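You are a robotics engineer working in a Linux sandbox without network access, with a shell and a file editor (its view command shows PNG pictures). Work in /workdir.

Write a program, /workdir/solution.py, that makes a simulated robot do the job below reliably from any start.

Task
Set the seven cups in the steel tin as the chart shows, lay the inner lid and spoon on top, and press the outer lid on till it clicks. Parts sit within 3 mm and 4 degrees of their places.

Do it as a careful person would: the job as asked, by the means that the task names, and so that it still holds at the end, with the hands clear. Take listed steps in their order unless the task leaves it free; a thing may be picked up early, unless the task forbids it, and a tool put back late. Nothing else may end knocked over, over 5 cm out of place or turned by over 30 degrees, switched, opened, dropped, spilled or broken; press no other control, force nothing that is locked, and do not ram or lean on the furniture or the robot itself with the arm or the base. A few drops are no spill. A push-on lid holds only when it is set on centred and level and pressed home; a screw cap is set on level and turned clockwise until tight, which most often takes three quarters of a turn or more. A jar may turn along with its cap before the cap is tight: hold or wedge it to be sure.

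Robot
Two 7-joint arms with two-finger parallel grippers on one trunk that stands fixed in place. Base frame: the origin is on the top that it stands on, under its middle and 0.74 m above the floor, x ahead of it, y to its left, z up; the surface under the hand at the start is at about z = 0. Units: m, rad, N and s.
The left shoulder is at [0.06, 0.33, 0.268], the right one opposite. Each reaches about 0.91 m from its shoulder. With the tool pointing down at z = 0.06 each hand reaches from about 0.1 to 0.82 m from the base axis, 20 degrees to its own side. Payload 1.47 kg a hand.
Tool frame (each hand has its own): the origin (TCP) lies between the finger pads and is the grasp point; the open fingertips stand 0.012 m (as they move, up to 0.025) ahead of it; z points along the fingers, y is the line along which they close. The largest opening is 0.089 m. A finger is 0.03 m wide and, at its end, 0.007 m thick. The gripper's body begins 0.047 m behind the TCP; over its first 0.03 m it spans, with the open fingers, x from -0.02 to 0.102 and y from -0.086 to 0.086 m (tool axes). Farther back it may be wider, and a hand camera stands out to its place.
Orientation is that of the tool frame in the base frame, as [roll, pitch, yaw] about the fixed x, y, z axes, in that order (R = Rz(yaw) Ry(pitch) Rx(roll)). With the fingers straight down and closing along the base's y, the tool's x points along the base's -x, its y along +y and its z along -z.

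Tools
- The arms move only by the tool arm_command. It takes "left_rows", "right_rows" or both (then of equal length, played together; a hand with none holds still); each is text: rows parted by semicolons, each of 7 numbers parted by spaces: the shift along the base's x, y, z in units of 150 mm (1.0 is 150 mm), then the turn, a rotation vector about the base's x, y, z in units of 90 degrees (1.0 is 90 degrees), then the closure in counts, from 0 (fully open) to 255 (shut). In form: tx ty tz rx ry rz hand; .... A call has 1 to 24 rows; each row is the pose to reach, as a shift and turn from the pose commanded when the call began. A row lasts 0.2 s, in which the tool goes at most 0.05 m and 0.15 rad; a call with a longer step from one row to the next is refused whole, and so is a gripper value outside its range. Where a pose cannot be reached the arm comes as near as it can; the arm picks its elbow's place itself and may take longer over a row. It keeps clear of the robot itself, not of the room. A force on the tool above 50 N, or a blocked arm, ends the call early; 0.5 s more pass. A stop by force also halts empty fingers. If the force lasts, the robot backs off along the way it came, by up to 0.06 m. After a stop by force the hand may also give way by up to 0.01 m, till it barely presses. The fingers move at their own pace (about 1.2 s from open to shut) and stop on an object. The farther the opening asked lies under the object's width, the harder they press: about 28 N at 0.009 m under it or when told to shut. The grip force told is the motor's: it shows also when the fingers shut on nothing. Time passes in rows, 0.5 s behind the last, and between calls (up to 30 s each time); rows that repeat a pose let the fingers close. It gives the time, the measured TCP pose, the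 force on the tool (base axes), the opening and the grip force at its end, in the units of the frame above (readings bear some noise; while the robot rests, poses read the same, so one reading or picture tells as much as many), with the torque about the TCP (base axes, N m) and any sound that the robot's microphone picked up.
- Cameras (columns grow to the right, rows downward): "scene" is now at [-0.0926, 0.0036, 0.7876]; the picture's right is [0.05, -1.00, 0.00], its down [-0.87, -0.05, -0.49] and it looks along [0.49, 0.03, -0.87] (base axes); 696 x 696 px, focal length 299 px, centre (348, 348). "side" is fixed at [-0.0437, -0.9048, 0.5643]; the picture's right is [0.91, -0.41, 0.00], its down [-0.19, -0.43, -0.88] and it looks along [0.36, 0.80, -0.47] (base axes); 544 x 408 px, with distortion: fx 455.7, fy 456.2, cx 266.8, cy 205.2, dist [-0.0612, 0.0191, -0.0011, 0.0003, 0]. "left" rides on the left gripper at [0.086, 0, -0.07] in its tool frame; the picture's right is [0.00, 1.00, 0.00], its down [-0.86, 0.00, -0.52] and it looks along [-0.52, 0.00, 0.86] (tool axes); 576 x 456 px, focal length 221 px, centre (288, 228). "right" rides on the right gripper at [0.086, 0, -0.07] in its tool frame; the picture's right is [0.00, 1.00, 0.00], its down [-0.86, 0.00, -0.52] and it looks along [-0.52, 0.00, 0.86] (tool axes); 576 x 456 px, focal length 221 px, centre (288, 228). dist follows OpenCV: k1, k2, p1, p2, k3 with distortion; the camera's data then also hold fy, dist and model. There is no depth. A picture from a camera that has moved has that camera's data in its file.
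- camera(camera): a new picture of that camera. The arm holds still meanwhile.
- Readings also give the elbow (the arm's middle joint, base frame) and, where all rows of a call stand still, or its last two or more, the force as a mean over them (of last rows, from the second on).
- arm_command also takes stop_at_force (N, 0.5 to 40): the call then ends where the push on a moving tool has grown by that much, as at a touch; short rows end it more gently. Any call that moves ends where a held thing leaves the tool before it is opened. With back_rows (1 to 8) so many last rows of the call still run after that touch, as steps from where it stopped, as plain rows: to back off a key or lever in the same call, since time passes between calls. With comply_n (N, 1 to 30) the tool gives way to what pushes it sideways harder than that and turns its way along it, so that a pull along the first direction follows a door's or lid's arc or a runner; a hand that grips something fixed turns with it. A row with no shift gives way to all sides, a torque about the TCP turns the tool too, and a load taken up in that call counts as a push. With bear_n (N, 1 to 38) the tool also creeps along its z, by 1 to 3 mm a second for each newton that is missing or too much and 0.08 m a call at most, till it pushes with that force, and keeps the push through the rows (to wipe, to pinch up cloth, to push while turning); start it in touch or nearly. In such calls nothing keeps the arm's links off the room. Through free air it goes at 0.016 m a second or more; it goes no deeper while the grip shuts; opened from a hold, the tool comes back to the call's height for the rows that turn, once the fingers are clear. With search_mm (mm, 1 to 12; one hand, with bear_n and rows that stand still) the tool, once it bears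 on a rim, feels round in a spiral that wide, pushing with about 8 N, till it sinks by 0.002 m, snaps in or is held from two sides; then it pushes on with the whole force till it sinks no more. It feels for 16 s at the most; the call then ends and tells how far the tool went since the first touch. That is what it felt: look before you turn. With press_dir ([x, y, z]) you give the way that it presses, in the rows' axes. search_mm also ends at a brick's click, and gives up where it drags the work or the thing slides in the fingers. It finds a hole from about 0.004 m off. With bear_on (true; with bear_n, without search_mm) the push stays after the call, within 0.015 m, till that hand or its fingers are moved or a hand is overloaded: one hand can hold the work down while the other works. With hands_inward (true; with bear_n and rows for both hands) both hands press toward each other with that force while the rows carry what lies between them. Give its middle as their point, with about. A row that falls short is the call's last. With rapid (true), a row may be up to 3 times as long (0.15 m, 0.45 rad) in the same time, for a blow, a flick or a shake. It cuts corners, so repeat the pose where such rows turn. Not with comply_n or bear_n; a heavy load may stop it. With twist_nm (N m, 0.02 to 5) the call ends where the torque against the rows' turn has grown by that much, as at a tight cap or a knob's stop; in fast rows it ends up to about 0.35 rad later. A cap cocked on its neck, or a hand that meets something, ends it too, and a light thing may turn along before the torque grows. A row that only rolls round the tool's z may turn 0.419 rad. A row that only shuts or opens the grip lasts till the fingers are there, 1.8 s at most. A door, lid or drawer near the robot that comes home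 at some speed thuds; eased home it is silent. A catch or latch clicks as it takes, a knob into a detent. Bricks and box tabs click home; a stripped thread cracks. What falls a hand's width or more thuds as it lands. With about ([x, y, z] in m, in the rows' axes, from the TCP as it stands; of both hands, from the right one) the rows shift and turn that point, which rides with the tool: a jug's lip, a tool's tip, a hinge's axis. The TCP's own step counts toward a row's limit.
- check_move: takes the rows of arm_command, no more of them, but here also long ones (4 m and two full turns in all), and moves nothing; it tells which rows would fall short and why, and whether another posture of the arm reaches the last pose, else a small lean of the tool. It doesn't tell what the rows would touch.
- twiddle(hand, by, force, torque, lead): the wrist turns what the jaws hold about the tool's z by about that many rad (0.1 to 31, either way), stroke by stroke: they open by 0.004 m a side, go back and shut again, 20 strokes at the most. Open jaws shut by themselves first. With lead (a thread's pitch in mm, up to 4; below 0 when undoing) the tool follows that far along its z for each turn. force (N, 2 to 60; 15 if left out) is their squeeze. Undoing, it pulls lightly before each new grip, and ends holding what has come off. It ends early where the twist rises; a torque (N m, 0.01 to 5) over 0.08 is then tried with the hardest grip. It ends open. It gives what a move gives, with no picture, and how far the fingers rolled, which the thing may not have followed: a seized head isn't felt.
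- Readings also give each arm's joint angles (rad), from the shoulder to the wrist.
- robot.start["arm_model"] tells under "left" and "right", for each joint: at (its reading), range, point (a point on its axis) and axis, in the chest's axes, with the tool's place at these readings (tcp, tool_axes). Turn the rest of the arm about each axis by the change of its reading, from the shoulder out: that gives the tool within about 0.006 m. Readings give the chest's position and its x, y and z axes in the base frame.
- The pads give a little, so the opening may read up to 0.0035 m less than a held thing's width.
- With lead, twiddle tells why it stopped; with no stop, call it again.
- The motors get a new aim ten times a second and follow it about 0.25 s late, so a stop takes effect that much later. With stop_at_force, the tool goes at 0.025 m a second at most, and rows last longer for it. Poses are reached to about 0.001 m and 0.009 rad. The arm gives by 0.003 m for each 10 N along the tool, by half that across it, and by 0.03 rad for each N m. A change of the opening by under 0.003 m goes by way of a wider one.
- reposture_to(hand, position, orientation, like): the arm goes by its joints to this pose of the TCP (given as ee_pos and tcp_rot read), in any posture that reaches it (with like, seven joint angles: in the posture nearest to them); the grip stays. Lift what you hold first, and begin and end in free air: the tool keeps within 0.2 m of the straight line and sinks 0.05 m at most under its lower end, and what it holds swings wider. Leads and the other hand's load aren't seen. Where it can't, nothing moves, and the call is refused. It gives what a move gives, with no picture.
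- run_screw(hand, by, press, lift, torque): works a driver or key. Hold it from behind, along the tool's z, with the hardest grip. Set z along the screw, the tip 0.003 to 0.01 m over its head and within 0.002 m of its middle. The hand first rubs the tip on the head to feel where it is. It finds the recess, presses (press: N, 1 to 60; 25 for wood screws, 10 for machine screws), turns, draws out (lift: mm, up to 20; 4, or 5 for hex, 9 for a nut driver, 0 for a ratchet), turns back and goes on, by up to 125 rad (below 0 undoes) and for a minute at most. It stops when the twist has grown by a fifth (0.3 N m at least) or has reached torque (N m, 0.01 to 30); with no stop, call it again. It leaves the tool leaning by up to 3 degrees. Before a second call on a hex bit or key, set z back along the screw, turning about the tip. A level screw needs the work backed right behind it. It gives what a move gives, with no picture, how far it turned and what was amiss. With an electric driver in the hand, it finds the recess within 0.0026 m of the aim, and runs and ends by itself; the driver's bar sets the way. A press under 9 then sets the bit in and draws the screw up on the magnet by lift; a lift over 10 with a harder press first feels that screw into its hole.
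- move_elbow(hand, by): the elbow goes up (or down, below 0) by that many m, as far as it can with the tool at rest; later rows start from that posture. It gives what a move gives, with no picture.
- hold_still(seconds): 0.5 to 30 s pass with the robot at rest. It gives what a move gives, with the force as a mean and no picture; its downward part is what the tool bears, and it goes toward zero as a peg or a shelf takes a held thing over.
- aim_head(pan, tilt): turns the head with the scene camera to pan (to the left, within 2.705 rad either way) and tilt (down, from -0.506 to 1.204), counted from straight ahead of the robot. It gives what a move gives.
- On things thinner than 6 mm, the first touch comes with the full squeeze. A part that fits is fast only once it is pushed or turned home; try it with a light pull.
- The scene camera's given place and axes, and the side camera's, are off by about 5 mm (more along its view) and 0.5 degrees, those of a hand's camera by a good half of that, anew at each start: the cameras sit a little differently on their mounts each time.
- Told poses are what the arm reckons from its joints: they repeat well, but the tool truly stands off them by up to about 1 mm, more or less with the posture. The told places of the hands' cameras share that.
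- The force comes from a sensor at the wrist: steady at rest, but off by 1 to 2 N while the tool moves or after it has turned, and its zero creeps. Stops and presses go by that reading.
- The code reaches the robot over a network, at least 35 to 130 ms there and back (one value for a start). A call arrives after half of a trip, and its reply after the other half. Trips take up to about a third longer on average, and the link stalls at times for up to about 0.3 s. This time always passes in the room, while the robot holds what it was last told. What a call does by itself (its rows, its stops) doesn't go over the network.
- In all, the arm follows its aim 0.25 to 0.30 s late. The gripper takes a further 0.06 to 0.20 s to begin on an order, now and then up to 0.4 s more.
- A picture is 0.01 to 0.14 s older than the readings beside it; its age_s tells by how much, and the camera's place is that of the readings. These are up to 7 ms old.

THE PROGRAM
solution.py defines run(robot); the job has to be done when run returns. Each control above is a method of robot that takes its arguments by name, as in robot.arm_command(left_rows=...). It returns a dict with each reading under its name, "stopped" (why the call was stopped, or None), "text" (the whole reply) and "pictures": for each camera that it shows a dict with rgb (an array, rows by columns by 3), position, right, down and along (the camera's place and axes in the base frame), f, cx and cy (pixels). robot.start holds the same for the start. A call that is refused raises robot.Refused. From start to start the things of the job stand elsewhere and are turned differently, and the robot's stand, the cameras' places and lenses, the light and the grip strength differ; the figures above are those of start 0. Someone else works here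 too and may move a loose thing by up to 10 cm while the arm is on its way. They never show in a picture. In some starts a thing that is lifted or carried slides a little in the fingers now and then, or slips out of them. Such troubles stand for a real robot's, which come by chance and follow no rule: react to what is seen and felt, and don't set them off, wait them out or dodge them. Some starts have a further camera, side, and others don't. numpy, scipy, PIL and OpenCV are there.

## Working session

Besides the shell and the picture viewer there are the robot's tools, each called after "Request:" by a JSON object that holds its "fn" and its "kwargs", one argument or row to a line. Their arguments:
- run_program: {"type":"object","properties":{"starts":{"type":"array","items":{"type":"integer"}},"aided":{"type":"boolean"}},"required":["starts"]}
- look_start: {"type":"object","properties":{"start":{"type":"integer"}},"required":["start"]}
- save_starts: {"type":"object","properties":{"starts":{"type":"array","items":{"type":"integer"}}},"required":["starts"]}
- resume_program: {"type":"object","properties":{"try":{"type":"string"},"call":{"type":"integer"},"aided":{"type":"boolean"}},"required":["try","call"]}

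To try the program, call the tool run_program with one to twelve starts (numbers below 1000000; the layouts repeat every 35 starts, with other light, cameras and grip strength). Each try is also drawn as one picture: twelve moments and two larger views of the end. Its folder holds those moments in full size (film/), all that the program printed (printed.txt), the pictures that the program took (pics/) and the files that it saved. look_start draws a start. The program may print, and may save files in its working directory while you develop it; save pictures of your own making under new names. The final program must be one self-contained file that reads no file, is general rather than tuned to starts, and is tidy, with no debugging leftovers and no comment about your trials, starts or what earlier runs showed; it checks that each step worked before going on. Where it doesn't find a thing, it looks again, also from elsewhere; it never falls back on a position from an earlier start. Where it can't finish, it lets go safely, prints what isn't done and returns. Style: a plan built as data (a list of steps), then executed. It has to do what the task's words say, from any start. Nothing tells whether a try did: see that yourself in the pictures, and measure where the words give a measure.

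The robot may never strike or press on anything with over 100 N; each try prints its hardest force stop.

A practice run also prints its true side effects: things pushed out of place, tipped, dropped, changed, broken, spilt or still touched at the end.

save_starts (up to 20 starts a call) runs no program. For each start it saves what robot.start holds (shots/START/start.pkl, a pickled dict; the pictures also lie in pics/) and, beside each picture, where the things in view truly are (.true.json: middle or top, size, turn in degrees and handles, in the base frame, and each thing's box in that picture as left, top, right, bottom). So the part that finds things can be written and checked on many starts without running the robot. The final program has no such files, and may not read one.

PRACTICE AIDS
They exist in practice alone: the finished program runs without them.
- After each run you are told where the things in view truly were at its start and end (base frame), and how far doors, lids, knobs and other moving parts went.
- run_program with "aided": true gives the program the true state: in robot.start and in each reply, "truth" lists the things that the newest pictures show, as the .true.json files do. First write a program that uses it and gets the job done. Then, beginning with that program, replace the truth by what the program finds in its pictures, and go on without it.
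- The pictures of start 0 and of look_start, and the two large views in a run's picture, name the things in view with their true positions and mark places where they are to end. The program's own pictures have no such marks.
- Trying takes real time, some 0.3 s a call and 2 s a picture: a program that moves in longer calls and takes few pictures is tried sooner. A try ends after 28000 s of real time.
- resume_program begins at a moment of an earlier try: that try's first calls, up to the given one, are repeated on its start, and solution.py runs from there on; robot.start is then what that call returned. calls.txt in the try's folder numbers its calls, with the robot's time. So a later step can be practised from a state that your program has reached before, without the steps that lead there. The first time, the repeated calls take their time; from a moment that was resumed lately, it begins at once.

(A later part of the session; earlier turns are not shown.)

```bash
cd /workdir/dev; cat src/6_job.py
```

```text
# ---------------------------------------------------------------- the job

ALL_YAWS = np.radians(np.arange(0, 360, 7.5))
LEANS = (0, 0.15, -0.15, 0.3, -0.3, 0.45, -0.45, 0.6, -0.6, 0.75)
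SPOON_TURNS = np.array([0, 0.25, -0.25, 0.5, -0.5])
SLACK = 0.018           # how much wider than a part the fingers come down round it
TIGHT_SLACK = 0.007     # the same inside the tin
RIM_OPENING = 0.035     # at which the corners of the fingertips rest on a cup's rim
TIPPING = 0.75          # a cup that is tipped this far from lying falls on its foot
ROUNDS = 12             # of looking and carrying, at most, for each step


def opening_for(part, foot):
    return SHAPES[part].width + (TIGHT_SLACK if foot[2] > 0 and "lid" not in part else SLACK)


def short_of(wanted, lengths):
    return np.clip(wanted - lengths, 0, None)


class Job(Scout):
    """Carries the parts to their places."""

    def __init__(self, robot):
        super().__init__(robot)
        self.troubles = Counter()   # (hand, part, lean) -> extra cost, for having gone wrong
        self.laid = []              # the steps whose parts are in the tin

    # -- choosing hand and grip

    def place_of(self, step):
        axes = unit(np.array([self.up, self.up + np.pi / 2]))
        return lifted(self.table.feet["tin"][:2] + step.offset @ axes, step.height)

    def rated(self, hand, part, poses, opening, extra=0.0):
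        """(cost, pose) of those of these grips on the part that will do, the best first."""
        approach = np.stack([at_height(poses, z) for z in np.linspace(poses[0, 2], HOVER_Z, 6)])
        gap = self.table.clearance(hand, approach, opening, [part, *self.packed]).min(0)
        points, radii = hand_at(poses, opening)
        other_arm = (np.linalg.norm(points[..., :2] - BASES[OTHER[hand]], axis=-1) - radii).min(-1)
        reach, _, _, roll, lean = to_polar(hand, poses).T
        usable = in_reach(hand, approach).all(0) & (gap > 0.002) & (np.abs(roll) < 2.65)
        cost = (extra + np.abs(lean) + reach + 0.02 * roll**4
                + 40 * short_of(0.17, other_arm) + 100 * short_of(0.237, wrist_place(hand, poses)[0])
                + 60 * short_of(0.02, gap) + 400 * short_of(0.008, gap))
        return [(cost[k], poses[k]) for k in np.argsort(cost) if usable[k]]

    def holds(self, hand, part, foot, hold, yaws, lean, extra=0.0):
        """(cost, pose) of the ways to hold the upright part at that place, the best first."""
        poses = grip_poses(part, foot, hold, yaws, lean)
        return self.rated(hand, part, poses, opening_for(part, foot), extra + self.troubles[hand, part, lean])

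    def final_moves(self, step):
        """Moves that end in the part's place; picks is empty where it has to be fetched first."""
        part, foot, place = step.part, self.table.feet[step.part], self.place_of(step)
        if part == "spoon":     # its handle stays on the camera's side of the fingers
            yaws = [([self.table.spoon_yaw + turn], [self.up - np.pi / 2 + turn], 2 * abs(turn))
                    for turn in SPOON_TURNS]
        elif any(step.offset):  # the fingers close along the ring
            along_ring = self.up + np.arctan2(*step.offset[::-1]) + np.array([0, np.pi])
            yaws = [(along_ring if foot[2] > 0 else ALL_YAWS, along_ring, 0)]
        else:
            yaws = [(ALL_YAWS, ALL_YAWS, 0)]
        for hand, lean, (pick_yaws, put_yaws, extra) in product(BASES, LEANS[:3], yaws):
            puts = self.holds(hand, part, place, step.hold, put_yaws, lean,
                              extra + 15 * abs(lean) + 0.3 * (hand != self.hand))
            if puts:
                yield Move(hand, step.hold, self.holds(hand, part, foot, step.hold, pick_yaws, lean), puts)

    def relay_moves(self, part, finals):
        """Moves to free spots from which a final move can go on, with a leaning hand if need be."""
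        hold, foot = SHAPES[part].hold, self.table.feet[part]
        free = self.table.free_spots(part, foot)
        yaws = [(ALL_YAWS, ALL_YAWS[::3])]
        if part == "spoon":
            yaws = [(self.table.spoon_yaw + flip + SPOON_TURNS, self.up - np.pi / 2 + flip + SPOON_TURNS)
                    for flip in (0, np.pi)]
        for hand, lean, (pick_yaws, put_yaws) in product(BASES, LEANS, yaws):
            picks = self.holds(hand, part, foot, hold, pick_yaws, lean)
            for last in BASES if picks else ():
                near = (spot for spot in free
                        if max(np.linalg.norm(spot[:2] - BASES[arm]) for arm in (hand, last)) < 0.62)
                for spot in islice(near, 0, 9, 4):
                    puts = self.holds(hand, part, spot, hold, put_yaws, lean)
                    yield from (Move(hand, hold, picks, puts, spot, Move(last, final.hold, [], final.puts))
                                for final in finals if puts and final.hand == last)

    def moves(self, step):
        """All moves for a step, the safest first."""
        finals = list(self.final_moves(step))
        direct = sorted((move for move in finals if move.picks), key=lambda move: move.cost)
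        yield from (move for move in direct if move.cost < 2.2)
        yield from sorted([*direct, *self.relay_moves(step.part, finals)], key=lambda move: move.cost)

    def reachable(self, hand, ways):
        """Whether the arm can come to one of these poses; ways is cut down till that is its first."""
        self.work_with(hand)
        while ways and self.route(hand, at_height(ways[0][1], HOVER_Z), ways[0][1]) is None:
            ways[:] = [way for way in ways if abs(wrap(way[1][3] - ways[0][1][3])) > 0.35]
        return bool(ways)

    def choose(self, step):
        for move in self.moves(step):
            needs = [(move.then.hand, move.then.puts)] if move.then else []
            needs += [(move.hand, move.puts), (move.hand, move.picks)]
            if all(ways for _, ways in needs) and all(self.reachable(*need) for need in needs):
                ends = [at_height(ways[0][1], CARRY_Z + move.hold) for ways in (move.picks, move.puts)]
                carries = self.table.clear_paths(move.hand, *ends, SHAPES[step.part].width, Load(step.part, move.hold))
                if next(carries, None) is not None:
                    return move
        raise Setback(f"no hand can take the {step.part} to its place")

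    # -- handling

    def grip_at(self, part, hold, planned, turn):
        """The planned grip, moved to where the part is now known to stand."""
        foot = self.table.feet[part]
        yaw = self.table.spoon_yaw - turn if part == "spoon" else planned[3]
        ways = self.holds(self.hand, part, foot, hold, [yaw], planned[4])
        if not ways or np.linalg.norm((ways[0][1] - planned)[:2]) > 0.03 or abs(wrap(yaw - planned[3])) > 0.35:
            raise Setback(f"the {part} needs another grip where it stands")
        return ways[0][1]

    def pick(self, part, move):
        hand, rig, shape = self.hand, self.rig, SHAPES[part]
        hold, (_, planned) = move.hold, move.picks[0]
        rig.opening[hand] = opening_for(part, self.table.feet[part])
        turn = self.table.spoon_yaw - planned[3]
        self.travel(hand, at_height(planned, HOVER_Z), then=planned)
        view = rig.look(hand)
        self.note(view)
        self.measure(view, part)
        grip = self.grip_at(part, hold, planned, turn)
        above = min(self.table.feet[part][2] + shape.top + 0.04, HOVER_Z - 0.02)
        rig.move(hand, at_height(grip, above + 0.02), 0.02)
        rig.move(hand, at_height(grip, above), 0.01)
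        self.measure(rig.look(hand), part)
        self.take(part, self.grip_at(part, hold, grip, turn))
        position, axes = rig.frame(hand)
        self.load = Load(part, hold, (self.table.feet[part] - position) @ axes * (1, 0, 1), turn, rig.pose(hand)[4])
        if move.spot is None:
            self.held(rig.look(hand), self.table.feet[part][2])
        self.lift()

    def take(self, part, grip):
        if self.rig.feel(self.hand, grip):
            raise Blocked(f"the fingers met something beside the {part}")
        self.rig.set_opening(self.hand, 0)
        if abs(self.rig.width(self.hand) - SHAPES[part].width) > 0.004:
            raise Setback(f"the fingers did not close on the {part}")

    def lift(self):
        self.rig.move(self.hand, self.rig.pose(self.hand) + [0, 0, 0.01, 0, 0], 0.005)
        self.rise(CARRY_Z + self.load.hold)
        self.check_grip()

    def check_grip(self):
        if self.rig.width(self.hand) < SHAPES[self.load.part].width - 0.008:
            raise Setback(f"the {self.load.part} has slipped out")

    def held(self, view, height=None):
        """Foot and yaw of the load, which may have slid; height is that of its foot if it stands."""
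        self.check_grip()
        load, shape = self.load, SHAPES[self.load.part]
        upright = np.r_[self.rig.pose(self.hand)[:4], load.lean]
        position, axes, hand_yaw = upright[:3], tool_axes(upright), upright[3]
        guess, yaw = position + axes @ load.grasp, hand_yaw + load.turn
        if height is None:      # the load tips with the hand
            view = view.turned(axes @ self.rig.frame(self.hand)[1].T, position)
        else:
            guess[2] = height
        if load.part == "spoon":
            foot, found, share = fit_spoon(view, guess, yaw, height_known=True)
            if height is None and np.linalg.norm(foot - guess) > 0.0012:
                foot, found, share = fit_spoon(view, guess, found, height_known=False)
            if share > 0.8 or abs(found - yaw) > 0.05:      # glare on the handle feigns a slight turn
                yaw = found
        elif height is None:
            foot, share = fit_held(view, load.part, guess)
        else:
            rim = find_rim(view, load.part, guess + (0, 0, shape.rim), shape.edge, 0.011, 0.001)
            foot, share = rim.middle - (0, 0, shape.rim), rim.share
        if share < 0.5:
            raise Setback(f"the {load.part} sits askew in the fingers")
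        load.grasp, load.turn = (foot - position) @ axes, yaw - hand_yaw
        return foot, yaw

    def release(self, foot):
        part, pose = self.load.part, self.rig.pose(self.hand)
        if part not in self.packed:
            self.rig.move(self.hand, pose + [0, 0, 0.001, 0, 0])
        self.rig.set_opening(self.hand, SHAPES[part].width + TIGHT_SLACK)
        self.table.put(part, foot, 0.02, pose[3] + self.load.turn)
        self.load = None
        self.rise(HOVER_Z)

    def set_down(self, pose, spot):
        """Stand the load on the table."""
        hand, rig = self.hand, self.rig
        self.travel(hand, at_height(pose, CARRY_Z + self.load.hold))
        self.check_grip()
        rig.feel(hand, pose - [0, 0, 0.015, 0, 0])
        self.check_grip()
        if rig.pose(hand)[2] > pose[2] + 0.03:
            self.table.shunned.append((spot[:2], 0.15))
            raise Setback(f"something is in the way under the {self.load.part}")
        self.release(spot)
        self.note(rig.look(hand))

    def aim(self, step):
        """The pose at the present height that has the load right over its place, and the load's height."""
        view = self.rig.look(self.hand)
        foot, yaw = self.held(view)
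        if "lid" not in step.part:
            self.measure(view, "tin")
        pose = self.rig.pose(self.hand)
        pose[:2] += (self.place_of(step) - foot)[:2]
        if step.part == "spoon":
            pose[3] += wrap(self.up - np.pi / 2 - yaw)
        pose[4] = self.load.lean
        return pose, foot[2]

    def lower(self, step, pose):
        """Bring the load to its place and down till it touches; give how far above its place that is."""
        hand, rig = self.hand, self.rig
        self.travel(hand, at_height(pose, CARRY_Z + step.hold))
        off_the_rim = replace(step, offset=0.95 * np.array(step.offset))
        for _ in range(4):
            pose, height = self.aim(off_the_rim)
            miss = np.linalg.norm(pose[:2] - rig.pose(hand)[:2])
            rig.move(hand, pose)
            if miss < 0.003:
                break
        entry = SHAPES["tin"].top + 0.004 if "lid" in step.part else 0.048
        for _ in range(3):
            if rig.feel(hand, at_height(pose, pose[2] - height + entry)):
                break
            pose, height = self.aim(step)
            rig.move(hand, pose - [0, 0, 0.002, 0, 0])
            touched = rig.feel(hand, at_height(pose, pose[2] - height + step.height - 0.008))
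            self.check_grip()
            gap = rig.pose(hand)[2] - (pose[2] - height) - step.height
            if touched and -0.005 < gap < step.gap:
                return gap
            self.rise(pose[2] - height + entry + 0.005)
        raise Setback(f"the {step.part} did not go down into its place")

    def clicks_under(self, *forces):
        """Bear down on the load with one force after the other; tell whether it clicked."""
        for force in forces:
            self.rig.stay(self.hand, rows=8, bear_n=force)
            if any(sound in str(self.rig.state.get("heard")) for sound in ("snap", "click")):
                return True
            self.check_grip()
        return False

    def press_home(self, gap):
        """Press the outer lid, now this far above its place, till it clicks."""
        hand, rig = self.hand, self.rig
        home = rig.pose(hand)[2] - gap
        above = at_height(rig.pose(hand), home + 0.012)
        clicked = self.clicks_under(6, 14)
        for _ in range(5):
            if clicked or rig.pose(hand)[2] < home + 0.003:
                break
            # The lid rides on the rim. The torque tells on which side, and it is shifted that way.
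            about_x, about_y, _ = rig.state[f"{hand}_wrist_torque"]
            above[:2] += 0.0015 * unit(np.arctan2(about_x, -about_y))
            self.rise(above[2])
            rig.move(hand, above)
            rig.feel(hand, at_height(above, home - 0.008))
            clicked = self.clicks_under(6, 14)
        if not (clicked or self.clicks_under(22, 30, 36)):
            raise Setback("the outer lid did not click")

    def carry(self, step):
        """Lower the part into its place and, still holding it, give its height above that place.

        Where no single grip will do, stand it on a spot on the way instead, and give None.
        """
        move = self.choose(step)
        (_, pick), (_, put) = move.picks[0], move.puts[0]
        if move.spot is None and "lid" in step.part:    # the lid will hide the tin
            self.travel(self.hand, at_height(put, HOVER_Z))
            self.measure(self.rig.look(self.hand), "tin")
        try:
            self.pick(step.part, move)
            if move.spot is not None:
                return self.set_down(put, move.spot)
            if "tin" not in self.table.feet:
                raise Setback("the tin has gone")
            return self.lower(step, put)
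        except Setback as setback:
            self.troubles[move.hand, step.part, pick[4]] += 1 if isinstance(setback, Blocked) else 0.3
            raise

    def slide(self, step, miss):
        """Shift a cup that stands this far off its place, by bearing lightly on its rim."""
        moves = sorted(self.final_moves(step), key=lambda move: move.puts[0][0])
        move = next((move for move in moves if self.reachable(move.hand, move.puts)), None)
        if move is None:
            raise Setback(f"no hand can reach the {step.part}")
        hand, rig, pose = move.hand, self.rig, move.puts[0][1]
        rig.opening[hand] = RIM_OPENING
        self.travel(hand, at_height(pose, HOVER_Z), then=pose)
        self.measure(rig.look(hand), "tin")
        pose = grip_poses(step.part, self.place_of(step) + miss, CUP.top + 0.024, [pose[3]], pose[4])[0]
        rig.move(hand, at_height(pose, HOVER_Z - 0.03))
        rig.move(hand, pose + [0, 0, 0.01, 0, 0], 0.01)
        if not rig.feel(hand, pose - [0, 0, 0.008, 0, 0]) or abs(rig.pose(hand)[2] - pose[2]) > 0.005:
            raise Setback(f"the fingertips did not come to rest on the {step.part}")
        rig.stay(hand, rows=3, bear_n=5)
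        rig.command(hand, line(rig.pose(hand), rig.pose(hand) - np.r_[miss, 0, 0], 0.0007), bear_n=5)
        self.rise(HOVER_Z)

    def misfit(self, step):
        """How far the part, as last measured, is from its place; 1 is the most that will do."""
        miss, turn = self.table.feet[step.part] - self.place_of(step), 0
        if step.part == "spoon":    # its middle counts, not its bowl
            turn = wrap(self.table.spoon_yaw - self.up + np.pi / 2)
            miss += lifted(0.0225 * turn * unit(self.up), 0)
        return max(np.linalg.norm(miss) / 0.003, abs(turn) / 0.055)

    def views_onto(self, part, z):
        """Views from that height above a part, from one side after another."""
        for hand, roll in product((self.hand, OTHER[self.hand]), (0, 1.5)):
            self.work_with(hand)
            self.rig.opening[hand] = WIDE_OPEN
            reach, bearing, *_ = to_polar(hand, np.r_[self.table.feet[part], 0, 0])
            if self.visit(hand, (max(reach, 0.24), bearing, z, roll, 0)):
                yield self.rig.look(hand)

    def views_into_tin(self):
        """Near views from above the tin, which is measured in each."""
        for view in self.views_onto("tin", HOVER_Z):
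            self.measure(view, "tin")
            yield view

    # -- the actions of the plan: each takes one go at its step and tells whether the step is done

    def lay(self, step, leeway):
        hemmed_in = step.hold == BRIM_HOLD      # it cannot be gripped again, and is left to tidy
        if self.misfit(step) < (3 if hemmed_in else leeway):
            self.packed.add(step.part)
            self.laid.append(step)
            return True
        if self.carry(step) is not None:
            self.release(self.place_of(step))
            view = self.rig.look(self.hand)
            self.measure(view, "tin")
            self.measure(view, step.part)
        return False

    def tidy(self, _, leeway):
        """Measure all the cups once more, for a later one may have pushed them, and slide the worst back."""
        misses = {}
        for view in self.views_into_tin():
            for cup in self.laid:
                with suppress(Setback):
                    self.measure(view, cup.part)
                    misses[cup.part] = self.misfit(cup), self.table.feet[cup.part] - self.place_of(cup), cup
                self.table.put(cup.part, self.place_of(cup), 0.003)
            if len(misses) == len(self.laid):
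                break
        if not misses:
            raise Setback("no cup shows in the tin")
        misfit, miss, cup = max(misses.values(), key=lambda found: found[0])
        if misfit >= leeway:
            self.slide(cup, miss)
        return misfit < leeway

    def close(self, step, _):
        gap = self.carry(step)
        if gap is None:
            return False
        self.press_home(gap)
        self.packed.add(step.part)
        self.release(self.place_of(step))
        self.measure(self.rig.look(self.hand), step.part)
        return True

    # -- setbacks

    def set_aside(self, lean):
        """Stand the load on a free spot nearby, or else where it came from."""
        hand, part = self.hand, self.load.part
        for spot in [*self.table.free_spots(part, self.rig.pose(hand))[:24:3], self.table.feet[part]]:
            ways = self.holds(hand, part, spot, self.load.hold, ALL_YAWS, lean)
            if self.reachable(hand, ways):
                return self.set_down(ways[0][1], spot)
        raise Setback(f"nowhere to stand the {part}")

    def take_up(self, part, foot, direction, slope):
        """Lift a part that lies awry. The fingers close across that direction and lean with its slope."""
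        rig, hold, opening = self.rig, SHAPES[part].hold, opening_for(part, foot)
        tcp = foot + hold * lifted(np.sin(slope) * unit(direction), np.cos(slope))
        poses = np.array([[*tcp, direction, slope], [*tcp, direction + np.pi, -slope]])
        grips = ((hand, self.rated(hand, part, poses, opening)) for hand in (self.hand, OTHER[self.hand]))
        grip = next((ways[0][1] for hand, ways in grips if ways and self.reachable(hand, ways)), None)
        if grip is None:
            raise Setback(f"no hand can take the {part} where it lies")
        rig.opening[self.hand] = opening
        self.travel(self.hand, at_height(grip, HIGH_Z), then=grip)
        rig.move(self.hand, grip + [0, 0, 0.06, 0, 0])
        self.take(part, grip)
        self.table.put(part, foot * (1, 1, 0), 0.02)
        self.load = Load(part, hold)
        self.lift()

    def stand_up(self, part, foot, axis):
        """Lift a cup that lies on its side, and let it go tipped so far that it falls on its foot."""
        self.take_up(part, foot, axis, 0)
        position, axes = self.rig.frame(self.hand)
        middle = position + (CUP.hold - CUP.radius) * axes[:, 2]
        self.set_aside(-TIPPING if shows_mouth(self.rig.look(self.hand), part, middle, axes) else TIPPING)

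    def take_off(self, lid):
        """If the lid has come to rest on the tin or on the other lid, lay it on the table."""
        for prop in [part for part in ("tin", "outer lid") if part in self.table.feet]:
            self.rise(HIGH_Z)
            views = list(islice(self.views_onto(prop, HIGH_Z), 2))
            *lie, share = fit_propped(views, lid, prop, self.table.feet[prop]) if views else (0,)
            if share > 0.75:
                self.take_up(lid, *lie)
                self.rise(HIGH_Z)
                return self.set_aside(0)

    def let_go(self):
        """Get the hand up and empty; what it holds is stood on the table."""
        hand, rig, load = self.hand, self.rig, self.load
        if load and rig.width(hand) > SHAPES[load.part].width - 0.008 and rig.opening[hand] == 0:
            self.rise(CARRY_Z + load.hold)
            self.look_about()
            return self.set_aside(rig.pose(hand)[4])
        if load:
            del self.table.feet[load.part]
            self.load = None
        if rig.opening[hand] == 0:
            rig.set_opening(hand, min(rig.width(hand) + TIGHT_SLACK, WIDE_OPEN))
        self.rise(HOVER_Z)

    def located(self, step):
        return step.part in self.table.feet and "tin" in self.table.feet

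    def look_round_tin(self, step):
        """Look whether the part has come to lie in the tin, or has toppled off its rim to either side."""
        self.table.feet.pop(step.part, None)
        views = []
        for view in self.views_into_tin():
            views.append(view)
            for sighting in find_in_tin(view, step.part, self.table.feet["tin"], step.height):
                self.table.put(step.part, sighting.foot, 0.01, sighting.yaw)
                with suppress(Setback):
                    return self.measure(view, step.part)
        if step.part not in SPICES or not views:
            return
        if toppled := self.find_toppled(step.part, views):
            self.stand_up(step.part, *toppled)
        elif step.part not in self.table.feet:
            foot, axis, _, share = fit_lying(views, self.table.feet["tin"], [self.place_of(cup) for cup in self.laid])
            if share > 0.72:
                self.stand_up(step.part, foot, axis)

    def recover(self, step):
        """Empty the hand and look for the part and the tin; tell whether both are found."""
        feet = self.table.feet
        self.let_go()
        if "lid" in step.part and step.part not in feet:
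            self.take_off(step.part)
        self.look_about()
        if self.search(lambda: "tin" in feet) and (step.part not in feet or feet[step.part][2] > 0):
            self.look_round_tin(step)
        return "tin" in feet and self.search(lambda: self.located(step))

    def perform(self, step):
        """Do one step, trying again after setbacks; tell whether it is done."""
        upset = False
        for leeway in np.linspace(0.72, 1, ROUNDS):
            try:
                if (upset or not self.located(step)) and not self.recover(step):
                    return False
                upset = False
                self.table.feet.update((laid.part, self.place_of(laid)) for laid in self.laid)
                if getattr(self, step.action)(step, leeway):
                    return True
            except Setback as setback:
                print(f"{step.action} {step.part}: {setback}")
                if step.part in self.packed:    # the lid has clicked all the same
                    return True
                upset = True
        return False


def make_plan(chart):
    """The steps in the leaflet's order. chart lists the middle cup, then the ring anticlockwise from the top."""
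    ring = [(spice, tuple(RING * unit(k * np.pi / 3))) for k, spice in enumerate(chart[1:])]
    return [
        Step("lay", chart[0], (0, 0), FLOOR, CUP.hold),
        *(Step("lay", spice, offset, FLOOR, CUP.hold) for spice, offset in ring[0::2]),
        *(Step("lay", spice, offset, FLOOR, BRIM_HOLD, gap=0.013) for spice, offset in ring[1::2]),
        Step("tidy", "tin"),
        Step("lay", "inner lid", (0, 0), 0.040, SHAPES["inner lid"].hold),
        Step("lay", "spoon", (-0.049, 0.0225), 0.043, SHAPES["spoon"].hold),
        Step("close", "outer lid", (0, 0), 0.053, SHAPES["outer lid"].hold, gap=0.012),
    ]


def run(robot):
    job = Job(robot)
    try:
        job.survey()
    except Setback as setback:
        print(f"Nothing is packed: {setback}")
        return
    plan = make_plan(job.chart)
    while plan and job.perform(plan[0]):
        plan.pop(0)
    with suppress(Setback):
        job.let_go()
        job.park(job.hand)
    if plan:
        print("Not done:", ", ".join(f"{step.action} {step.part}" for step in plan))
```

```bash
cd /workdir/dev; cat src/1_head.py src/3_vision.py
```

```text
"""Pack the spice tin: seven cups as the chart shows, inner lid, spoon, outer lid.

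Lengths are in metres and angles in radians, in the base frame. A pose of a hand
is (x, y, z, yaw, lean): yaw is the direction in which its camera sticks out, and
a positive lean tips the wrist that way, so that the fingers always close level.
"""
from collections import Counter
from contextlib import suppress
from copy import copy
from dataclasses import dataclass, replace
from itertools import islice, product

import cv2
import numpy as np
from scipy.ndimage import gaussian_filter1d, maximum_filter, maximum_filter1d, median_filter
from scipy.optimize import least_squares, linear_sum_assignment
from scipy.spatial import Delaunay
from scipy.spatial.transform import Rotation


# ---------------------------------------------------------------- the kit

@dataclass(frozen=True)
class Shape:
    radius: float         # of the whole outline
    edge: float           # radius of the circle by which a camera finds it
    rim: float            # height of that circle above the part's foot
    top: float            # height of the whole part
    width: float = 0.0    # between the fingers
    hold: float = 0.0     # height of the TCP above the foot while it is held


CUP = Shape(radius=0.0285, edge=0.0284, rim=0.0355, top=0.036, width=0.057, hold=0.038)
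SPICES = ("turmeric", "chili", "coriander", "mustard", "cardamom", "cumin", "salt")
SHAPES = {
    "tin": Shape(radius=0.0925, edge=0.0915, rim=0.0623, top=0.063),
    "inner lid": Shape(radius=0.0875, edge=0.0878, rim=0.0056, top=0.019, width=0.0215, hold=0.0323),
    "outer lid": Shape(radius=0.097, edge=0.0935, rim=0.0126, top=0.035, width=0.030, hold=0.0394),
    "spoon": Shape(radius=0.0135, edge=0.0135, rim=0.013, top=0.013, width=0.027, hold=0.028),
    **dict.fromkeys(SPICES, CUP),
    "salt": replace(CUP, rim=0.0363),   # against white, only the very top of the rim shows
}
BRIM_HOLD = 0.0496      # a cup that goes in next to others is held by its brim
SPOON_LENGTH = 0.0585   # from the middle of the bowl to the end of the handle
FLOOR = 0.004           # height of the tin's floor
RING = 0.0595           # from the middle of the tin to the middle of an outer cup
BOARD_LEAN = np.radians(30)


@dataclass
class Step:
    action: str                 # the method of Job that does it
    part: str
    offset: tuple = (0, 0)      # the part's place from the tin's middle: up and left on the chart
    height: float = 0.0         # of its foot in that place
    hold: float = 0.0           # height of the TCP above its foot
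    gap: float = 0.004          # how far above that place the first touch may come


@dataclass
class Load:
    """A part in the fingers."""
    part: str
    hold: float                 # height of the TCP above its foot
    grasp: np.ndarray = None    # its foot in the tool frame
    turn: float = 0.0           # from the hand's yaw to the spoon's handle
    lean: float = 0.0           # of the hand, when the part is upright


@dataclass
class Stand:
    """Something that stands at the back: a board, a carton or the wall."""
    foot: np.ndarray      # middle of its front edge on the table
    back: float           # direction from the front to the back
    length: float
    height: float
    lean: float = 0.0


@dataclass
class Move:
    """A way to carry a part. picks and puts list (cost, pose), the best first."""
    hand: str
    hold: float
    picks: list
    puts: list
    spot: np.ndarray = None     # a stop on the table, where the part cannot go straight to its place
    then: "Move" = None         # the move that goes on from there

    @property
    def cost(self):
        return sum(ways[0][0] for ways in (self.picks, self.puts) if ways) + (self.then.cost + 1 if self.then else 0)


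class Setback(Exception):
    """A step has not worked as it should."""


class Blocked(Setback):
    """The arm could not go where it was meant to."""



# ---------------------------------------------------------------- seeing

GRID = 0.0025
TABLE = np.stack(np.meshgrid(np.arange(-0.3, 1.0, GRID), np.arange(-0.9, 0.9, GRID), indexing="ij"), -1)
RIM_WIDTH = 0.0015
MOUNT_SPREAD = np.repeat([0.003, 0.005], 3)
# Logarithms of a colour over the mat's: the mean, red less green, green less blue.
SPICE_TINTS = {"turmeric": (-0.04, 0.69, 1.1), "chili": (-0.36, 1.3, 0.32), "coriander": (0.23, 0.53, 0.44),
               "mustard": (-0.77, 0.48, 0.03), "cardamom": (0.04, 0.21, 0.63), "cumin": (-0.22, 0.67, 0.34),
               "salt": (0.78, 0.37, 0.04)}
CHART_TINTS = {"turmeric": (0.13, 0.70, 1.1), "chili": (-0.18, 1.3, 0.18), "coriander": (0.49, 0.53, 0.42),
               "mustard": (-0.51, 0.53, 0.04), "cardamom": (0.23, 0.22, 0.68), "cumin": (-0.05, 0.70, 0.39),
               "salt": (0.82, 0.39, 0.03)}
STEEL_TINT = (-0.15, 0.31, 0.01)


def disc(middle, inner, outer):
    """Points on a level ring."""
    return middle + lifted(np.linspace(inner, outer, 8)[:, None, None] * unit(np.arange(24) * np.pi / 12), 0)


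class View:
    """A picture and its camera. The mount shifts and turns the camera in its own axes."""

    def __init__(self, picture, mount, robot_balls):
        self.picture = picture
        self.centre = np.array([picture["cx"], picture["cy"]]) - 0.5
        self.set_mount(mount)
        self.rgb = picture["rgb"].astype(np.float32)
        self.open = self.not_behind(*robot_balls)
        red, green, blue = np.moveaxis(cv2.GaussianBlur(self.rgb, (0, 0), 0.7), -1, 0)
        redness = 2 * red / (green + blue + 1)
        cool = (green > 28) & (blue > 0.75 * green) & (self.open > 0)
        usual = np.median(np.append(redness[cool & (redness < 0.8)], 0.65))
        self.mat = (cool & (redness < 1.28 * usual)).astype(np.float32)
        self.mat_colour = np.array(cv2.mean(self.rgb, self.mat.astype(np.uint8))[:3])

    def set_mount(self, mount):
        axes = np.array([self.picture[name] for name in ("right", "down", "along")]).T
        self.position = self.picture["position"] + axes @ mount[:3]
        self.axes = axes @ Rotation.from_rotvec(mount[3:]).as_matrix()

    def turned(self, rotation, about):
        """The same picture, as though the camera and all that it shows had been turned about a point."""
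        view = copy(self)
        view.position, view.axes = about + rotation @ (self.position - about), rotation @ self.axes
        return view

    def rays(self, pixels):
        return lifted((pixels - self.centre) / self.picture["f"], 1) @ self.axes.T

    def points(self, pixels, z):
        """Where the rays through these pixels come to the height z."""
        rays = self.rays(pixels)
        return self.position + rays * (z - self.position[2]) / rays[..., 2:]

    def pixels(self, points):
        local = (points - self.position) @ self.axes
        return self.centre + self.picture["f"] * local[..., :2] / np.maximum(local[..., 2:], 1e-3)

    def pixel_size(self, point):
        return np.linalg.norm(point - self.position) / self.picture["f"]

    def doubt(self, point):
        """How far off a thing may be that is found there."""
        return 0.02 * np.linalg.norm(point - self.position)

    def not_behind(self, middles, radii):
        """1 at the pixels that look past these balls, and not too flatly at the table."""
        height, width = self.rgb.shape[:2]
        rays = self.rays(np.stack(np.meshgrid(np.arange(1.5, width, 4), np.arange(1.5, height, 4)), -1))
        rays /= np.linalg.norm(rays, axis=-1, keepdims=True)
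        middles = middles - self.position
        tangents = (middles**2).sum(1) - radii**2
        hidden = (rays @ middles[tangents > 0.001].T > np.sqrt(tangents[tangents > 0.001])).any(-1)
        free = (~hidden & (rays[..., 2] < -0.42)).astype(np.float32)
        return cv2.resize(free, (width, height), interpolation=cv2.INTER_NEAREST)

    def sample(self, image, points, outside=cv2.BORDER_CONSTANT):
        """The image at a table (rows by columns) of points."""
        pixels = np.clip(self.pixels(points), -9, 9999).astype(np.float32)
        return cv2.remap(image, pixels, None, cv2.INTER_LINEAR, borderMode=outside)

    def from_above(self, z):
        """Where on the table's grid the view is open, and where it shows mat, for things at the height z."""
        return np.moveaxis(self.sample(np.dstack([self.open, self.mat]), lifted(TABLE, z)), -1, 0)

    def tints(self, points):
        red, green, blue = np.moveaxis(np.log((self.sample(self.rgb, points) + 10) / (self.mat_colour + 10)), -1, 0)
        return np.stack([(red + green + blue) / 3, np.minimum(red - green, 1.3), np.minimum(green - blue, 1.1)], -1)

    def shows_mat_at(self, middle, radius):
        return self.sample(self.mat, disc(middle, 0.002, radius)).mean() > 0.5


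# -- finding the parts anywhere in a view

@dataclass
class Sighting:
    part: str
    foot: np.ndarray
    score: float
    yaw: float = 0.0


def band_mean(image, inner, outer):
    n = int(outer / GRID) + 1
    radii = np.hypot(*np.mgrid[-n:n + 1, -n:n + 1]) * GRID
    band = ((radii >= inner) & (radii < outer)).astype(np.float32)
    return cv2.filter2D(image, -1, band / band.sum(), borderType=cv2.BORDER_CONSTANT)


def find_discs(view, shape):
    """(score, middle) of the round things of this shape that have mat around them."""
    seen, mat = view.from_above(shape.rim)
    score, r = 1, shape.edge
    for inner, outer, wanted in ((0, r - 0.008, seen - mat), (r - 0.008, r - 0.002, seen - mat),
                                 (r + 0.003, r + 0.008, mat)):
        share = band_mean(seen, inner, outer)
        score = score * band_mean(wanted, inner, outer) / np.maximum(share, 0.65)
    score = cv2.GaussianBlur(score, (0, 0), 0.7)
    peaks = (score > 0.6) & (score == maximum_filter(score, int(2 * r / GRID)))
    return [(value, lifted(xy, shape.rim)) for value, xy in zip(score[peaks], TABLE[peaks])]


def spice_misfit(tints, usual):
    """How far each tint is from each spice's usual one."""
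    return np.linalg.norm((tints[..., None, :] - [usual[spice] for spice in SPICES]) * (0.5, 1, 1), axis=-1)


def cup_spice(view, middle, expected=None):
    """The spice whose colour shows there, or None. A close call goes to the expected one."""
    misfits = spice_misfit(np.median(view.tints(disc(middle, 0.003, 0.015)), axis=(0, 1)), SPICE_TINTS)
    misfits -= [0.06 * (spice == expected) for spice in SPICES]
    return SPICES[misfits.argmin()] if misfits.min() < 0.33 else None


def is_even(view, middle):
    """Whether it is evenly bright there, as salt is and the side of a toppled cup is not."""
    return np.ptp(np.percentile(view.tints(disc(middle, 0.003, 0.02))[..., 0], (10, 90))) < 0.3


def has_black_knob(view, middle):
    """Whether the disc that shows there is plain steel with the outer lid's knob on it."""
    lid = SHAPES["outer lid"]
    middle = view.points(view.pixels(middle), lid.rim)
    knob = view.tints(disc(lifted(middle[:2], lid.top), 0.002, 0.024))
    around = view.tints(disc(middle, 0.04, 0.075))
    plain = np.percentile(around[..., 2], 85) < 0.3
    return plain and np.percentile(knob[..., 0], 15) < np.median(around[..., 0]) - 0.42


def patches(mask, least, most):
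    """The places on the table's grid of each patch in the mask whose area is in this range."""
    closed = cv2.morphologyEx(mask.astype(np.uint8), cv2.MORPH_CLOSE, np.ones((3, 3)))
    _, labels, stats, _ = cv2.connectedComponentsWithStats(closed)
    areas = stats[:, cv2.CC_STAT_AREA] * GRID**2
    return [TABLE[labels == label] for label in np.flatnonzero((least < areas) & (areas < most))]


def find_spoon(view, z):
    """Sightings of yellow things of the spoon's size that lie at the height z. Glare may whiten the handle."""
    red, green, blue = np.moveaxis(view.sample(view.rgb * view.open[..., None], lifted(TABLE, z + 0.009)), -1, 0)
    brass = (red > 1.6 * blue + 5) & (green > 1.25 * blue) & (red > green)
    for xy in patches(brass, 0.0005, 0.0017) + patches(brass | (red > 200), 0.0005, 0.0017):
        axis = np.linalg.svd(xy - xy.mean(0), full_matrices=False)[2][0]
        axis *= np.sign((((xy - xy.mean(0)) @ axis)**3).sum())
        along = (xy - xy.mean(0)) @ axis
        bowl = lifted(xy.mean(0) + axis * (along.min() + 0.012), z + 0.009)
        on_mat = view.sample(view.mat, disc(bowl, 0.02, 0.028)).mean() > 0.4
        yellow = np.median(view.tints(disc(bowl, 0.002, 0.009))[..., 2]) > 0.7
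        if 0.057 < np.ptp(along) < 0.088 and yellow and (on_mat or z > 0):
            yield Sighting("spoon", lifted(bowl[:2], z), 1, np.arctan2(axis[1], axis[0]))


def find_parts(view):
    """Sightings of all the parts that stand on the mat, the surest first."""
    sightings = list(find_spoon(view, 0))
    for score, middle in find_discs(view, CUP):
        spice = cup_spice(view, middle)
        if spice and (spice != "salt" or is_even(view, middle)):
            sightings.append(Sighting(spice, middle * (1, 1, 0), score))
    for part in ("tin", "inner lid", "outer lid"):
        sightings += [Sighting(part, middle * (1, 1, 0), score) for score, middle in find_discs(view, SHAPES[part])
                      if view.sample(view.open, disc(middle, 0, 0.015)).all()
                      and has_black_knob(view, middle) == (part == "outer lid")]
    return sorted(sightings, key=lambda sighting: -sighting.score)


def find_in_tin(view, part, tin, z):
    """Sightings of a part that has come to lie in the tin with its foot at the height z."""
    if part == "spoon":
        return [spoon for spoon in find_spoon(view, z) if np.linalg.norm((spoon.foot - tin)[:2]) < 0.09]
    if part not in SPICES:
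        return [Sighting(part, lifted(tin[:2], z), 1)] if part == "inner lid" else []
    feet = lifted(TABLE[np.linalg.norm(TABLE - tin[:2], axis=-1) < 0.064], z)
    marks = disc(np.array([0, 0, CUP.rim]), 0.008, 0.024).reshape(-1, 3)
    misfits = spice_misfit(view.tints(feet[:, None] + marks), SPICE_TINTS)[..., SPICES.index(part)]
    return [Sighting(part, feet[np.minimum(misfits, 0.4).mean(1).argmin()], 1)]


def find_strays(view, feet):
    """The places of things on the mat that are no known part, and no larger than a cup."""
    seen, mat = view.from_above(CUP.top)
    stray, pixels = seen - mat > 0.5, view.pixels(lifted(TABLE, CUP.top))
    for part, foot in feet.items():
        off_middle = view.points(pixels, foot[2] + SHAPES[part].rim)[..., :2] - foot[:2]
        stray &= np.linalg.norm(off_middle, axis=-1) > SHAPES[part].radius + view.doubt(foot)
    for xy in patches(cv2.morphologyEx(stray.astype(np.uint8), cv2.MORPH_OPEN, np.ones((4, 4))), 0.0007, 0.0045):
        foot = lifted(xy.mean(0), 0)
        if np.ptp(xy, axis=0).max() < 0.085 and view.sample(view.mat, disc(foot, 0.05, 0.07)).mean() > 0.25:
            yield foot


# -- the back of the table

def bare_mat(views):
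    """The places on the table at which any of the views looks steeply at the mat."""
    bare = np.zeros(TABLE.shape[:2], bool)
    for view in views:
< truncated lines 324-347 >
... table's back, and what stands where the mat is seen to end there."""
    bare = bare_mat(views)
    _, (length, width), angle = cv2.minAreaRect(np.float32(bare * 1000))
    up = wrap(2 * np.radians(angle) + np.pi * (length > width)) / 2
    axes = unit(np.array([up, up + np.pi / 2]))
    backs, lefts = axes @ bare.T
    wall, columns = np.percentile(backs, 99.8), np.arange(-1.4, 1.4, 0.005)
    ends = np.full(len(columns), wall - 0.2)
    for k, left in enumerate(columns):      # the mat ends at its first long gap; it may show again behind a board
        strip = np.sort(backs[(lefts <= left) & (lefts > left - 0.005) & (backs > wall - 0.32)])
        if len(strip):
            ends[k] = strip[np.diff(strip, append=np.inf) > 0.1][0]
    ends = median_filter(ends, 27) - 0.01
    corners = cv2.approxPolyDP(np.float32(np.c_[ends, columns] * 1000), 6, False)[:, 0] / 1000 @ axes
    edges = [(a, b) for a, b in zip(corners, corners[1:]) if (b - a) @ axes[1] > 0.8 * np.linalg.norm(b - a)]
    return up, [Stand(wall * axes[0], up, 5, 5), *(stand_on(a, b, views, bare) for a, b in edges)]


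def chart_readings(view, stand):
    """(misfit, spices) for each place along a leaning stand at which the chart might be."""
    left = lifted(unit(stand.back + np.pi / 2), 0)
    slope = lifted(np.sin(stand.lean) * unit(stand.back), np.cos(stand.lean))
    discs = np.vstack([(0, 0), 0.083 * unit(np.arange(6) * np.pi / 3)]) + (0.138, 0)
    marks = (discs[:, None] + 0.021 * unit(np.arange(16) * np.pi / 8)) @ np.array([slope, left])
    for along in np.arange(-stand.length / 2, stand.length / 2, 0.01):
        points = lifted(stand.foot, 0) + along * left + marks
        shown = view.sample(view.open, points).min(1) > 0.5
        if shown.sum() >= 6:
            misfits = np.ones((7, 7)) * 0.3
            misfits[shown] = np.median(spice_misfit(view.tints(points)[shown], CHART_TINTS), axis=1)
            rows, spices = linear_sum_assignment(misfits)
            yield np.sqrt((misfits[rows, spices]**2).mean()), [SPICES[k] for k in spices]


def read_chart(views, stands):
    """The spices on the chart: the middle one, then the ring anticlockwise from the top; or None."""
    readings = [reading for view, stand in product(views, stands) if stand.lean
                for reading in chart_readings(view, stand)]
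    misfit, spices = min(readings, default=(1, None))
    return spices if misfit < 0.2 else None


# -- measuring a part whose place is roughly known

@dataclass
class Rim:
    middle: np.ndarray
    radius: float
    share: float            # of the circle in view that shows as an edge
    pixels: np.ndarray


def salt_on_mat(part, middle):
    return part == "salt" and middle[2] < CUP.rim + 0.002


def rim_edges(view, middle, radii, angles, part):
    """How strongly each radius at each angle looks like the outer edge of a steel rim."""
    fan = unit(angles[:, None] + np.linspace(-0.025, 0.025, 5)).reshape(-1, 2)
    strip = view.sample(view.rgb, middle + lifted(radii[:, None, None] * fan, 0), cv2.BORDER_REPLICATE)
    strip = strip.reshape(len(radii), len(angles), -1, 3).mean(2)
    step = radii[1] - radii[0]
    per_pixel = view.pixel_size(middle) / step
    slope = gaussian_filter1d(strip, 0.6 * per_pixel, axis=0, order=1, mode="nearest") * per_pixel
    edges = np.clip(-slope[..., 0], 0, None)        # the red falls from the rim outward
    if salt_on_mat(part, middle):                   # and it falls more than the green
        edges = np.clip(slope[..., 1] - 2 * slope[..., 0], 0, None)
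    elif part in SPICES and part != "salt":         # the blue rises from the spice to the rim
        edges += np.clip(np.roll(slope[..., 2], round(RIM_WIDTH / step), axis=0), 0, None)
    elif part == "outer lid":                       # its lip shows on the camera's side
        x, y, _ = view.position - middle
        edges[:, np.cos(angles - np.arctan2(y, x)) > 0.77] = 0
    return edges


def find_rim(view, part, guess, radius, reach, stretch):
    """The level circle within reach of the guess whose radius is off by stretch at most."""
    angles, step = np.linspace(0, 2 * np.pi, 96, endpoint=False), 0.00025
    rays, span = unit(angles), 1.5 * reach + stretch + 0.003
    radii = np.arange(max(radius - span, 0.004), radius + span, step)
    edges = rim_edges(view, guess, radii, angles, part)
    votes = maximum_filter1d(edges / (edges + 10), 3, axis=0)
    if part not in SPICES or salt_on_mat(part, guess):  # the outermost edge has the mat beside it
        beside = (radii + 3 * view.pixel_size(guess))[:, None, None] * rays
        votes *= 0.4 + view.sample(view.mat, guess + lifted(beside, 0))
    shifts = np.array(list(product(np.arange(-reach, reach + 1e-6, 0.00075), repeat=2)))
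    sizes = radius + np.arange(-stretch, stretch + 1e-6, 0.0005)
    along = shifts @ rays.T
    ends = along + np.sqrt(np.clip(sizes[:, None, None]**2 - (shifts**2).sum(1)[:, None] + along**2, 0, None))
    rows = np.clip(((ends - radii[0]) / step).round().astype(int), 0, len(radii) - 1)
    size, shift = np.unravel_index(votes[rows, np.arange(len(rays))].sum(-1).argmax(), rows.shape[:2])
    circle = np.r_[guess[:2] + shifts[shift], sizes[size]]

    def errors(circle):
        return np.r_[np.linalg.norm(points - circle[:2], axis=1) - circle[2], 0.3 * (circle[2] - radius)] * 1000

    for window in (0.0016, 0.001):
        radii = circle[2] + np.arange(-40, 41) * 0.0001
        near = np.abs(radii - circle[2]) < window
        edges = rim_edges(view, lifted(circle[:2], guess[2]), radii, angles, part)[near]
        peaks = edges.argmax(0)
        good = (edges.max(0) > 4) & (peaks > 0) & (peaks < len(edges) - 1)
        points = circle[:2] + (radii[near][peaks, None] * rays)[good]
        circle = least_squares(errors, circle, loss="cauchy", f_scale=0.3, x_scale=0.001).x
    points = points[np.abs(errors(circle)[:-1]) < 0.6]
    middle = lifted(circle[:2], guess[2])
    in_view = view.sample(view.open, middle + lifted(circle[2] * rays[None], 0)).sum()
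    return Rim(middle, circle[2], len(points) / max(in_view, len(rays) / 2), view.pixels(lifted(points, guess[2])))


def fit_held(view, part, guess):
    """(foot, share of the rim that shows) of a round part in the fingers, which may have slid any way."""
    shape = SHAPES[part]

    def fit(rise):
        rim = find_rim(view, part, guess + (0, 0, shape.rim + rise), shape.edge, 0.011, 0.1 * shape.edge)
        return rim.share, rim.middle - (0, 0, shape.rim), (view.position - rim.middle) * (1 - shape.edge / rim.radius)

    share, foot, nearer = fit(0)
    if np.linalg.norm(foot - guess) < 0.0015 and np.linalg.norm(nearer) < 0.0035:
        return foot, share
    share, foot, nearer = max(map(fit, (0, 0.01, -0.01)), key=lambda found: found[0])
    return foot + nearer, share


def find_knob(view, guess):
    """(foot, share of the outline that shows or is lost in glare) of the inner lid, by the top of its knob."""
    grey = cv2.GaussianBlur(view.rgb.mean(2), (0, 0), 0.6)
    slopes = np.hypot(*np.gradient(grey))
    feet = guess + lifted(np.array(list(product(np.arange(-0.015, 0.015, 0.0005), repeat=2))), 0)
    rays, top = unit(np.arange(32) * np.pi / 16), SHAPES["inner lid"].top
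    flat, *outline = (view.sample(slopes, feet[:, None] + lifted(radius * rays, top))
                      for radius in (0.007, 0.0098, 0.0106))
    votes = np.tanh((np.maximum(*outline) - flat) / 4)
    best = votes.sum(1).argmax()
    in_glare = view.sample(grey, feet[best] + lifted(0.0102 * rays[None], top))[0] > 235
    return feet[best], ((votes[best] > 0.3) | in_glare).mean()


def fit_toppled(view, guess):
    """(foot, direction of the axis, share of the ends' edges that shows) of a cup on its side, seen from above."""
    angles, steps = np.linspace(-0.9, 0.9, 12), np.arange(-0.024, 0.024, 0.002)
    arc = CUP.radius * np.c_[0 * angles, np.sin(angles), 1 + np.cos(angles)]
    tries = np.array(list(product(steps, steps, np.radians(np.arange(0, 180, 5)))))
    feet = guess + lifted(tries[:, :2], 0)
    turns = Rotation.from_euler("z", tries[:, 2:]).as_matrix().swapaxes(1, 2)
    inside, outside = (view.sample(view.rgb.min(2), feet[:, None] + np.vstack([arc + shift, arc - shift]) @ turns)
                       for shift in ((0.0155, 0, 0), (0.02, 0, 0)))
    votes = np.tanh((inside - outside) / 60)
    best = votes.sum(1).argmax()
    return feet[best], tries[best, 2], (votes[best] > 0.2).mean()


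def fit_edges(views, edges, normals, tries, freedom):
    """(foot, direction, slope, share of the edges that shows) of a body, from the best of these tries.

    A try is a foot, a direction and the slope down in that direction; freedom tells how far each may yet change.
    """
    def shares(tries, blur):
        turns = Rotation.from_euler("yz", tries[:, [4, 3]]).as_matrix().swapaxes(1, 2)
        inside, outside = (tries[:, None, :3] + (edges + out * normals) @ turns for out in (-blur, blur))
        shown = np.hstack([view.sample(view.open, outside) for view in views])
        steps = np.hstack([view.sample(view.rgb[..., 0], inside) - view.sample(view.rgb[..., 0], outside)
                           for view in views])
        return (shown * np.tanh(np.abs(steps) / 20)).sum(1) / np.maximum(shown.sum(1), 0.7 * shown.shape[1])

    nudges = np.unique(np.array(list(product((-1, 0, 1), repeat=5))) * freedom, axis=0)
    for blur in (0.004, 0.003, 0.003, 0.002, 0.002, 0.0015, 0.0015):
        found = shares(tries, blur)
        best = tries[found.argmax()]
        tries = best + nudges * blur / 2
    return best[:3], *best[3:], found.max()


def fit_propped(views, part, prop, base):
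    """The same for a lid that has come to rest on the part prop, whose foot is at base."""
    lid, under, rays = SHAPES[part], SHAPES[prop], unit(np.arange(24) * np.pi / 12)
    edges = np.vstack([lifted(lid.radius * rays, 0.7 * lid.rim), lifted(lid.width / 2 * rays[::2], lid.top)])
    offsets = np.array(list(product(np.arange(-0.19, 0.19, 0.004), repeat=2)))
    beyond = np.linalg.norm(offsets, axis=1)[:, None] - (under.radius, under.width / 2)     # its rim and its knob
    fits = []
    for slope in np.arange(0, 0.75, 0.06):
        z = np.where(beyond < lid.radius, (under.rim, under.top) - beyond * np.tan(slope), -1).max(1) - 0.7 * lid.rim
        tries = np.c_[base[:2] + offsets, z, np.arctan2(*offsets.T[::-1]), np.full(len(z), slope)]
        tries = tries[z > lid.radius * np.sin(slope) - 0.01]
        if len(tries):
            fits.append(fit_edges(views, edges, lifted(np.vstack([rays, rays[::2]]), 0), tries, (1, 1, 1, 25, 12)))
    return max(fits, key=lambda fit: fit[-1])


def fit_lying(views, tin, cups):
    """The same for a cup that lies on its side in the tin, beside the cups that stand there."""
    ends = np.array(list(product((-1, 1), np.linspace(-1.1, 1.1, 12))))
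    edges = np.c_[0.0165 * ends[:, 0], CUP.radius * np.sin(ends[:, 1]), CUP.radius * (1 + np.cos(ends[:, 1]))]
    places = TABLE[np.linalg.norm(TABLE - tin[:2], axis=-1) < 0.07]
    fits = [(tin, 0, 0, 0)]
    for axis in np.arange(0, np.pi, 0.15):
        outline = places[:, None] + edges[:, :2] @ unit(np.array([axis, axis + np.pi / 2]))
        free = np.linalg.norm(outline - tin[:2], axis=-1).max(1) < SHAPES["tin"].edge
        for cup in cups:
            free &= np.linalg.norm(outline - cup[:2], axis=-1).min(1) > CUP.radius - 0.002
        if free.any():
            tries = np.c_[places[free], np.tile((FLOOR, axis, 0), (free.sum(), 1))]
            fits.append(fit_edges(views, edges, ends[:, :1] * (1, 0, 0), tries, (1, 1, 0, 35, 0)))
    return max(fits, key=lambda fit: fit[-1])


def shows_mouth(view, spice, middle, axes):
    """Whether a cup that lies along the tool's x turns its spice, and not its foot, to the camera."""
    face = middle + disc(np.array([0, 0, CUP.top / 2]), 0.003, 0.018)[..., ::-1] @ axes.T
    mouth = np.subtract(SPICE_TINTS[spice], (0.45, 0, 0))      # an upright face gets less light
    misfits = np.linalg.norm(np.median(view.tints(face), axis=(0, 1)) - [mouth, STEEL_TINT], axis=1)
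    return misfits[0] < misfits[1]


def spoon_outline(towards):
    """Points (along, across, z) on the spoon's outline and their outward normals, seen from that direction."""
    angles = np.array([a for a in np.arange(0.5, 5.9, 0.15) if np.cos(a - towards) < 0.2])
    outline = [(*0.0135 * unit(a), 0.013, *unit(a)) for a in angles]
    outline += [(x, side * (0.0028 + 0.05 * x), 0.0157 - 0.233 * x, 0, side)
                for x, side in product(np.arange(0.022, 0.058, 0.003), (-1, 1))]
    outline += [(SPOON_LENGTH, y, 0.002, 1, 0) for y in np.linspace(-0.004, 0.004, 8)]
    return np.array(outline)[:, :3], lifted(np.array(outline)[:, 3:], 0)


def fit_spoon(view, foot, yaw, height_known):
    """(foot, yaw, share of the outline that shows) of the spoon near this guess."""
    contrast = view.rgb @ np.float32([0.5, 0.5, -1] if foot[2] > 0.02 else [1, 0, -0.5])    # with steel or mat
    sight = (view.position - foot) / (view.position - foot)[2]
    points, normals = spoon_outline(np.arctan2(sight[1], sight[0]) - yaw)
    steps = np.arange(-3, 4)
    tries = np.array(list(product(steps, steps, steps, [0] if height_known else steps[1:-1])))

    def refined(foot, yaw, sizes):
        for size in sizes:
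            feet = foot + size * (lifted(tries[:, :2], 0) + 1.2 * tries[:, 3:] * sight)
            yaws = yaw + size * tries[:, 2] / 0.04
            turns = Rotation.from_euler("z", yaws[:, None]).as_matrix().swapaxes(1, 2)
            inside, outside = (view.sample(contrast, feet[:, None] + (points + out * normals) @ turns)
                               for out in np.array([-1, 1]) * max(size, 0.0009))
            votes = np.tanh((inside - outside) / 60)
            best = votes.sum(1).argmax()
            foot, yaw = feet[best], yaws[best]
        return foot, yaw, votes[best]

    # Glare can whiten the handle and lead the coarse steps astray, so the fine ones also run alone.
    fits = [refined(foot, yaw, (*coarse, 0.0008, 0.0004, 0.0002)) for coarse in ((), (0.003, 0.0015))]
    foot, yaw, votes = max(fits, key=lambda fit: fit[2].sum())
    return foot, yaw, (votes > 0.2).mean()


def fit_mount(views, rims):
    """The camera's mount that puts the tin's rim, seen from all round, on one circle; its middle; the misfit."""
    def errors(x):
        misses = [x[:6] / MOUNT_SPREAD]
        for view, rim in zip(views, rims):
            view.set_mount(x[:6])
            points = view.points(rim.pixels, rim.middle[2])[:, :2]
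            misses.append((np.linalg.norm(points - x[6:], axis=1) - SHAPES["tin"].edge) / 0.0008)
        return np.concatenate(misses)

    start = np.r_[np.zeros(6), np.mean([rim.middle[:2] for rim in rims], 0)]
    limits = np.r_[4 * MOUNT_SPREAD, np.inf, np.inf]
    x = least_squares(errors, start, bounds=(-limits, limits), loss="soft_l1", x_scale=0.001).x
    return x[:6], x[6:], np.abs(errors(x)).mean()
```

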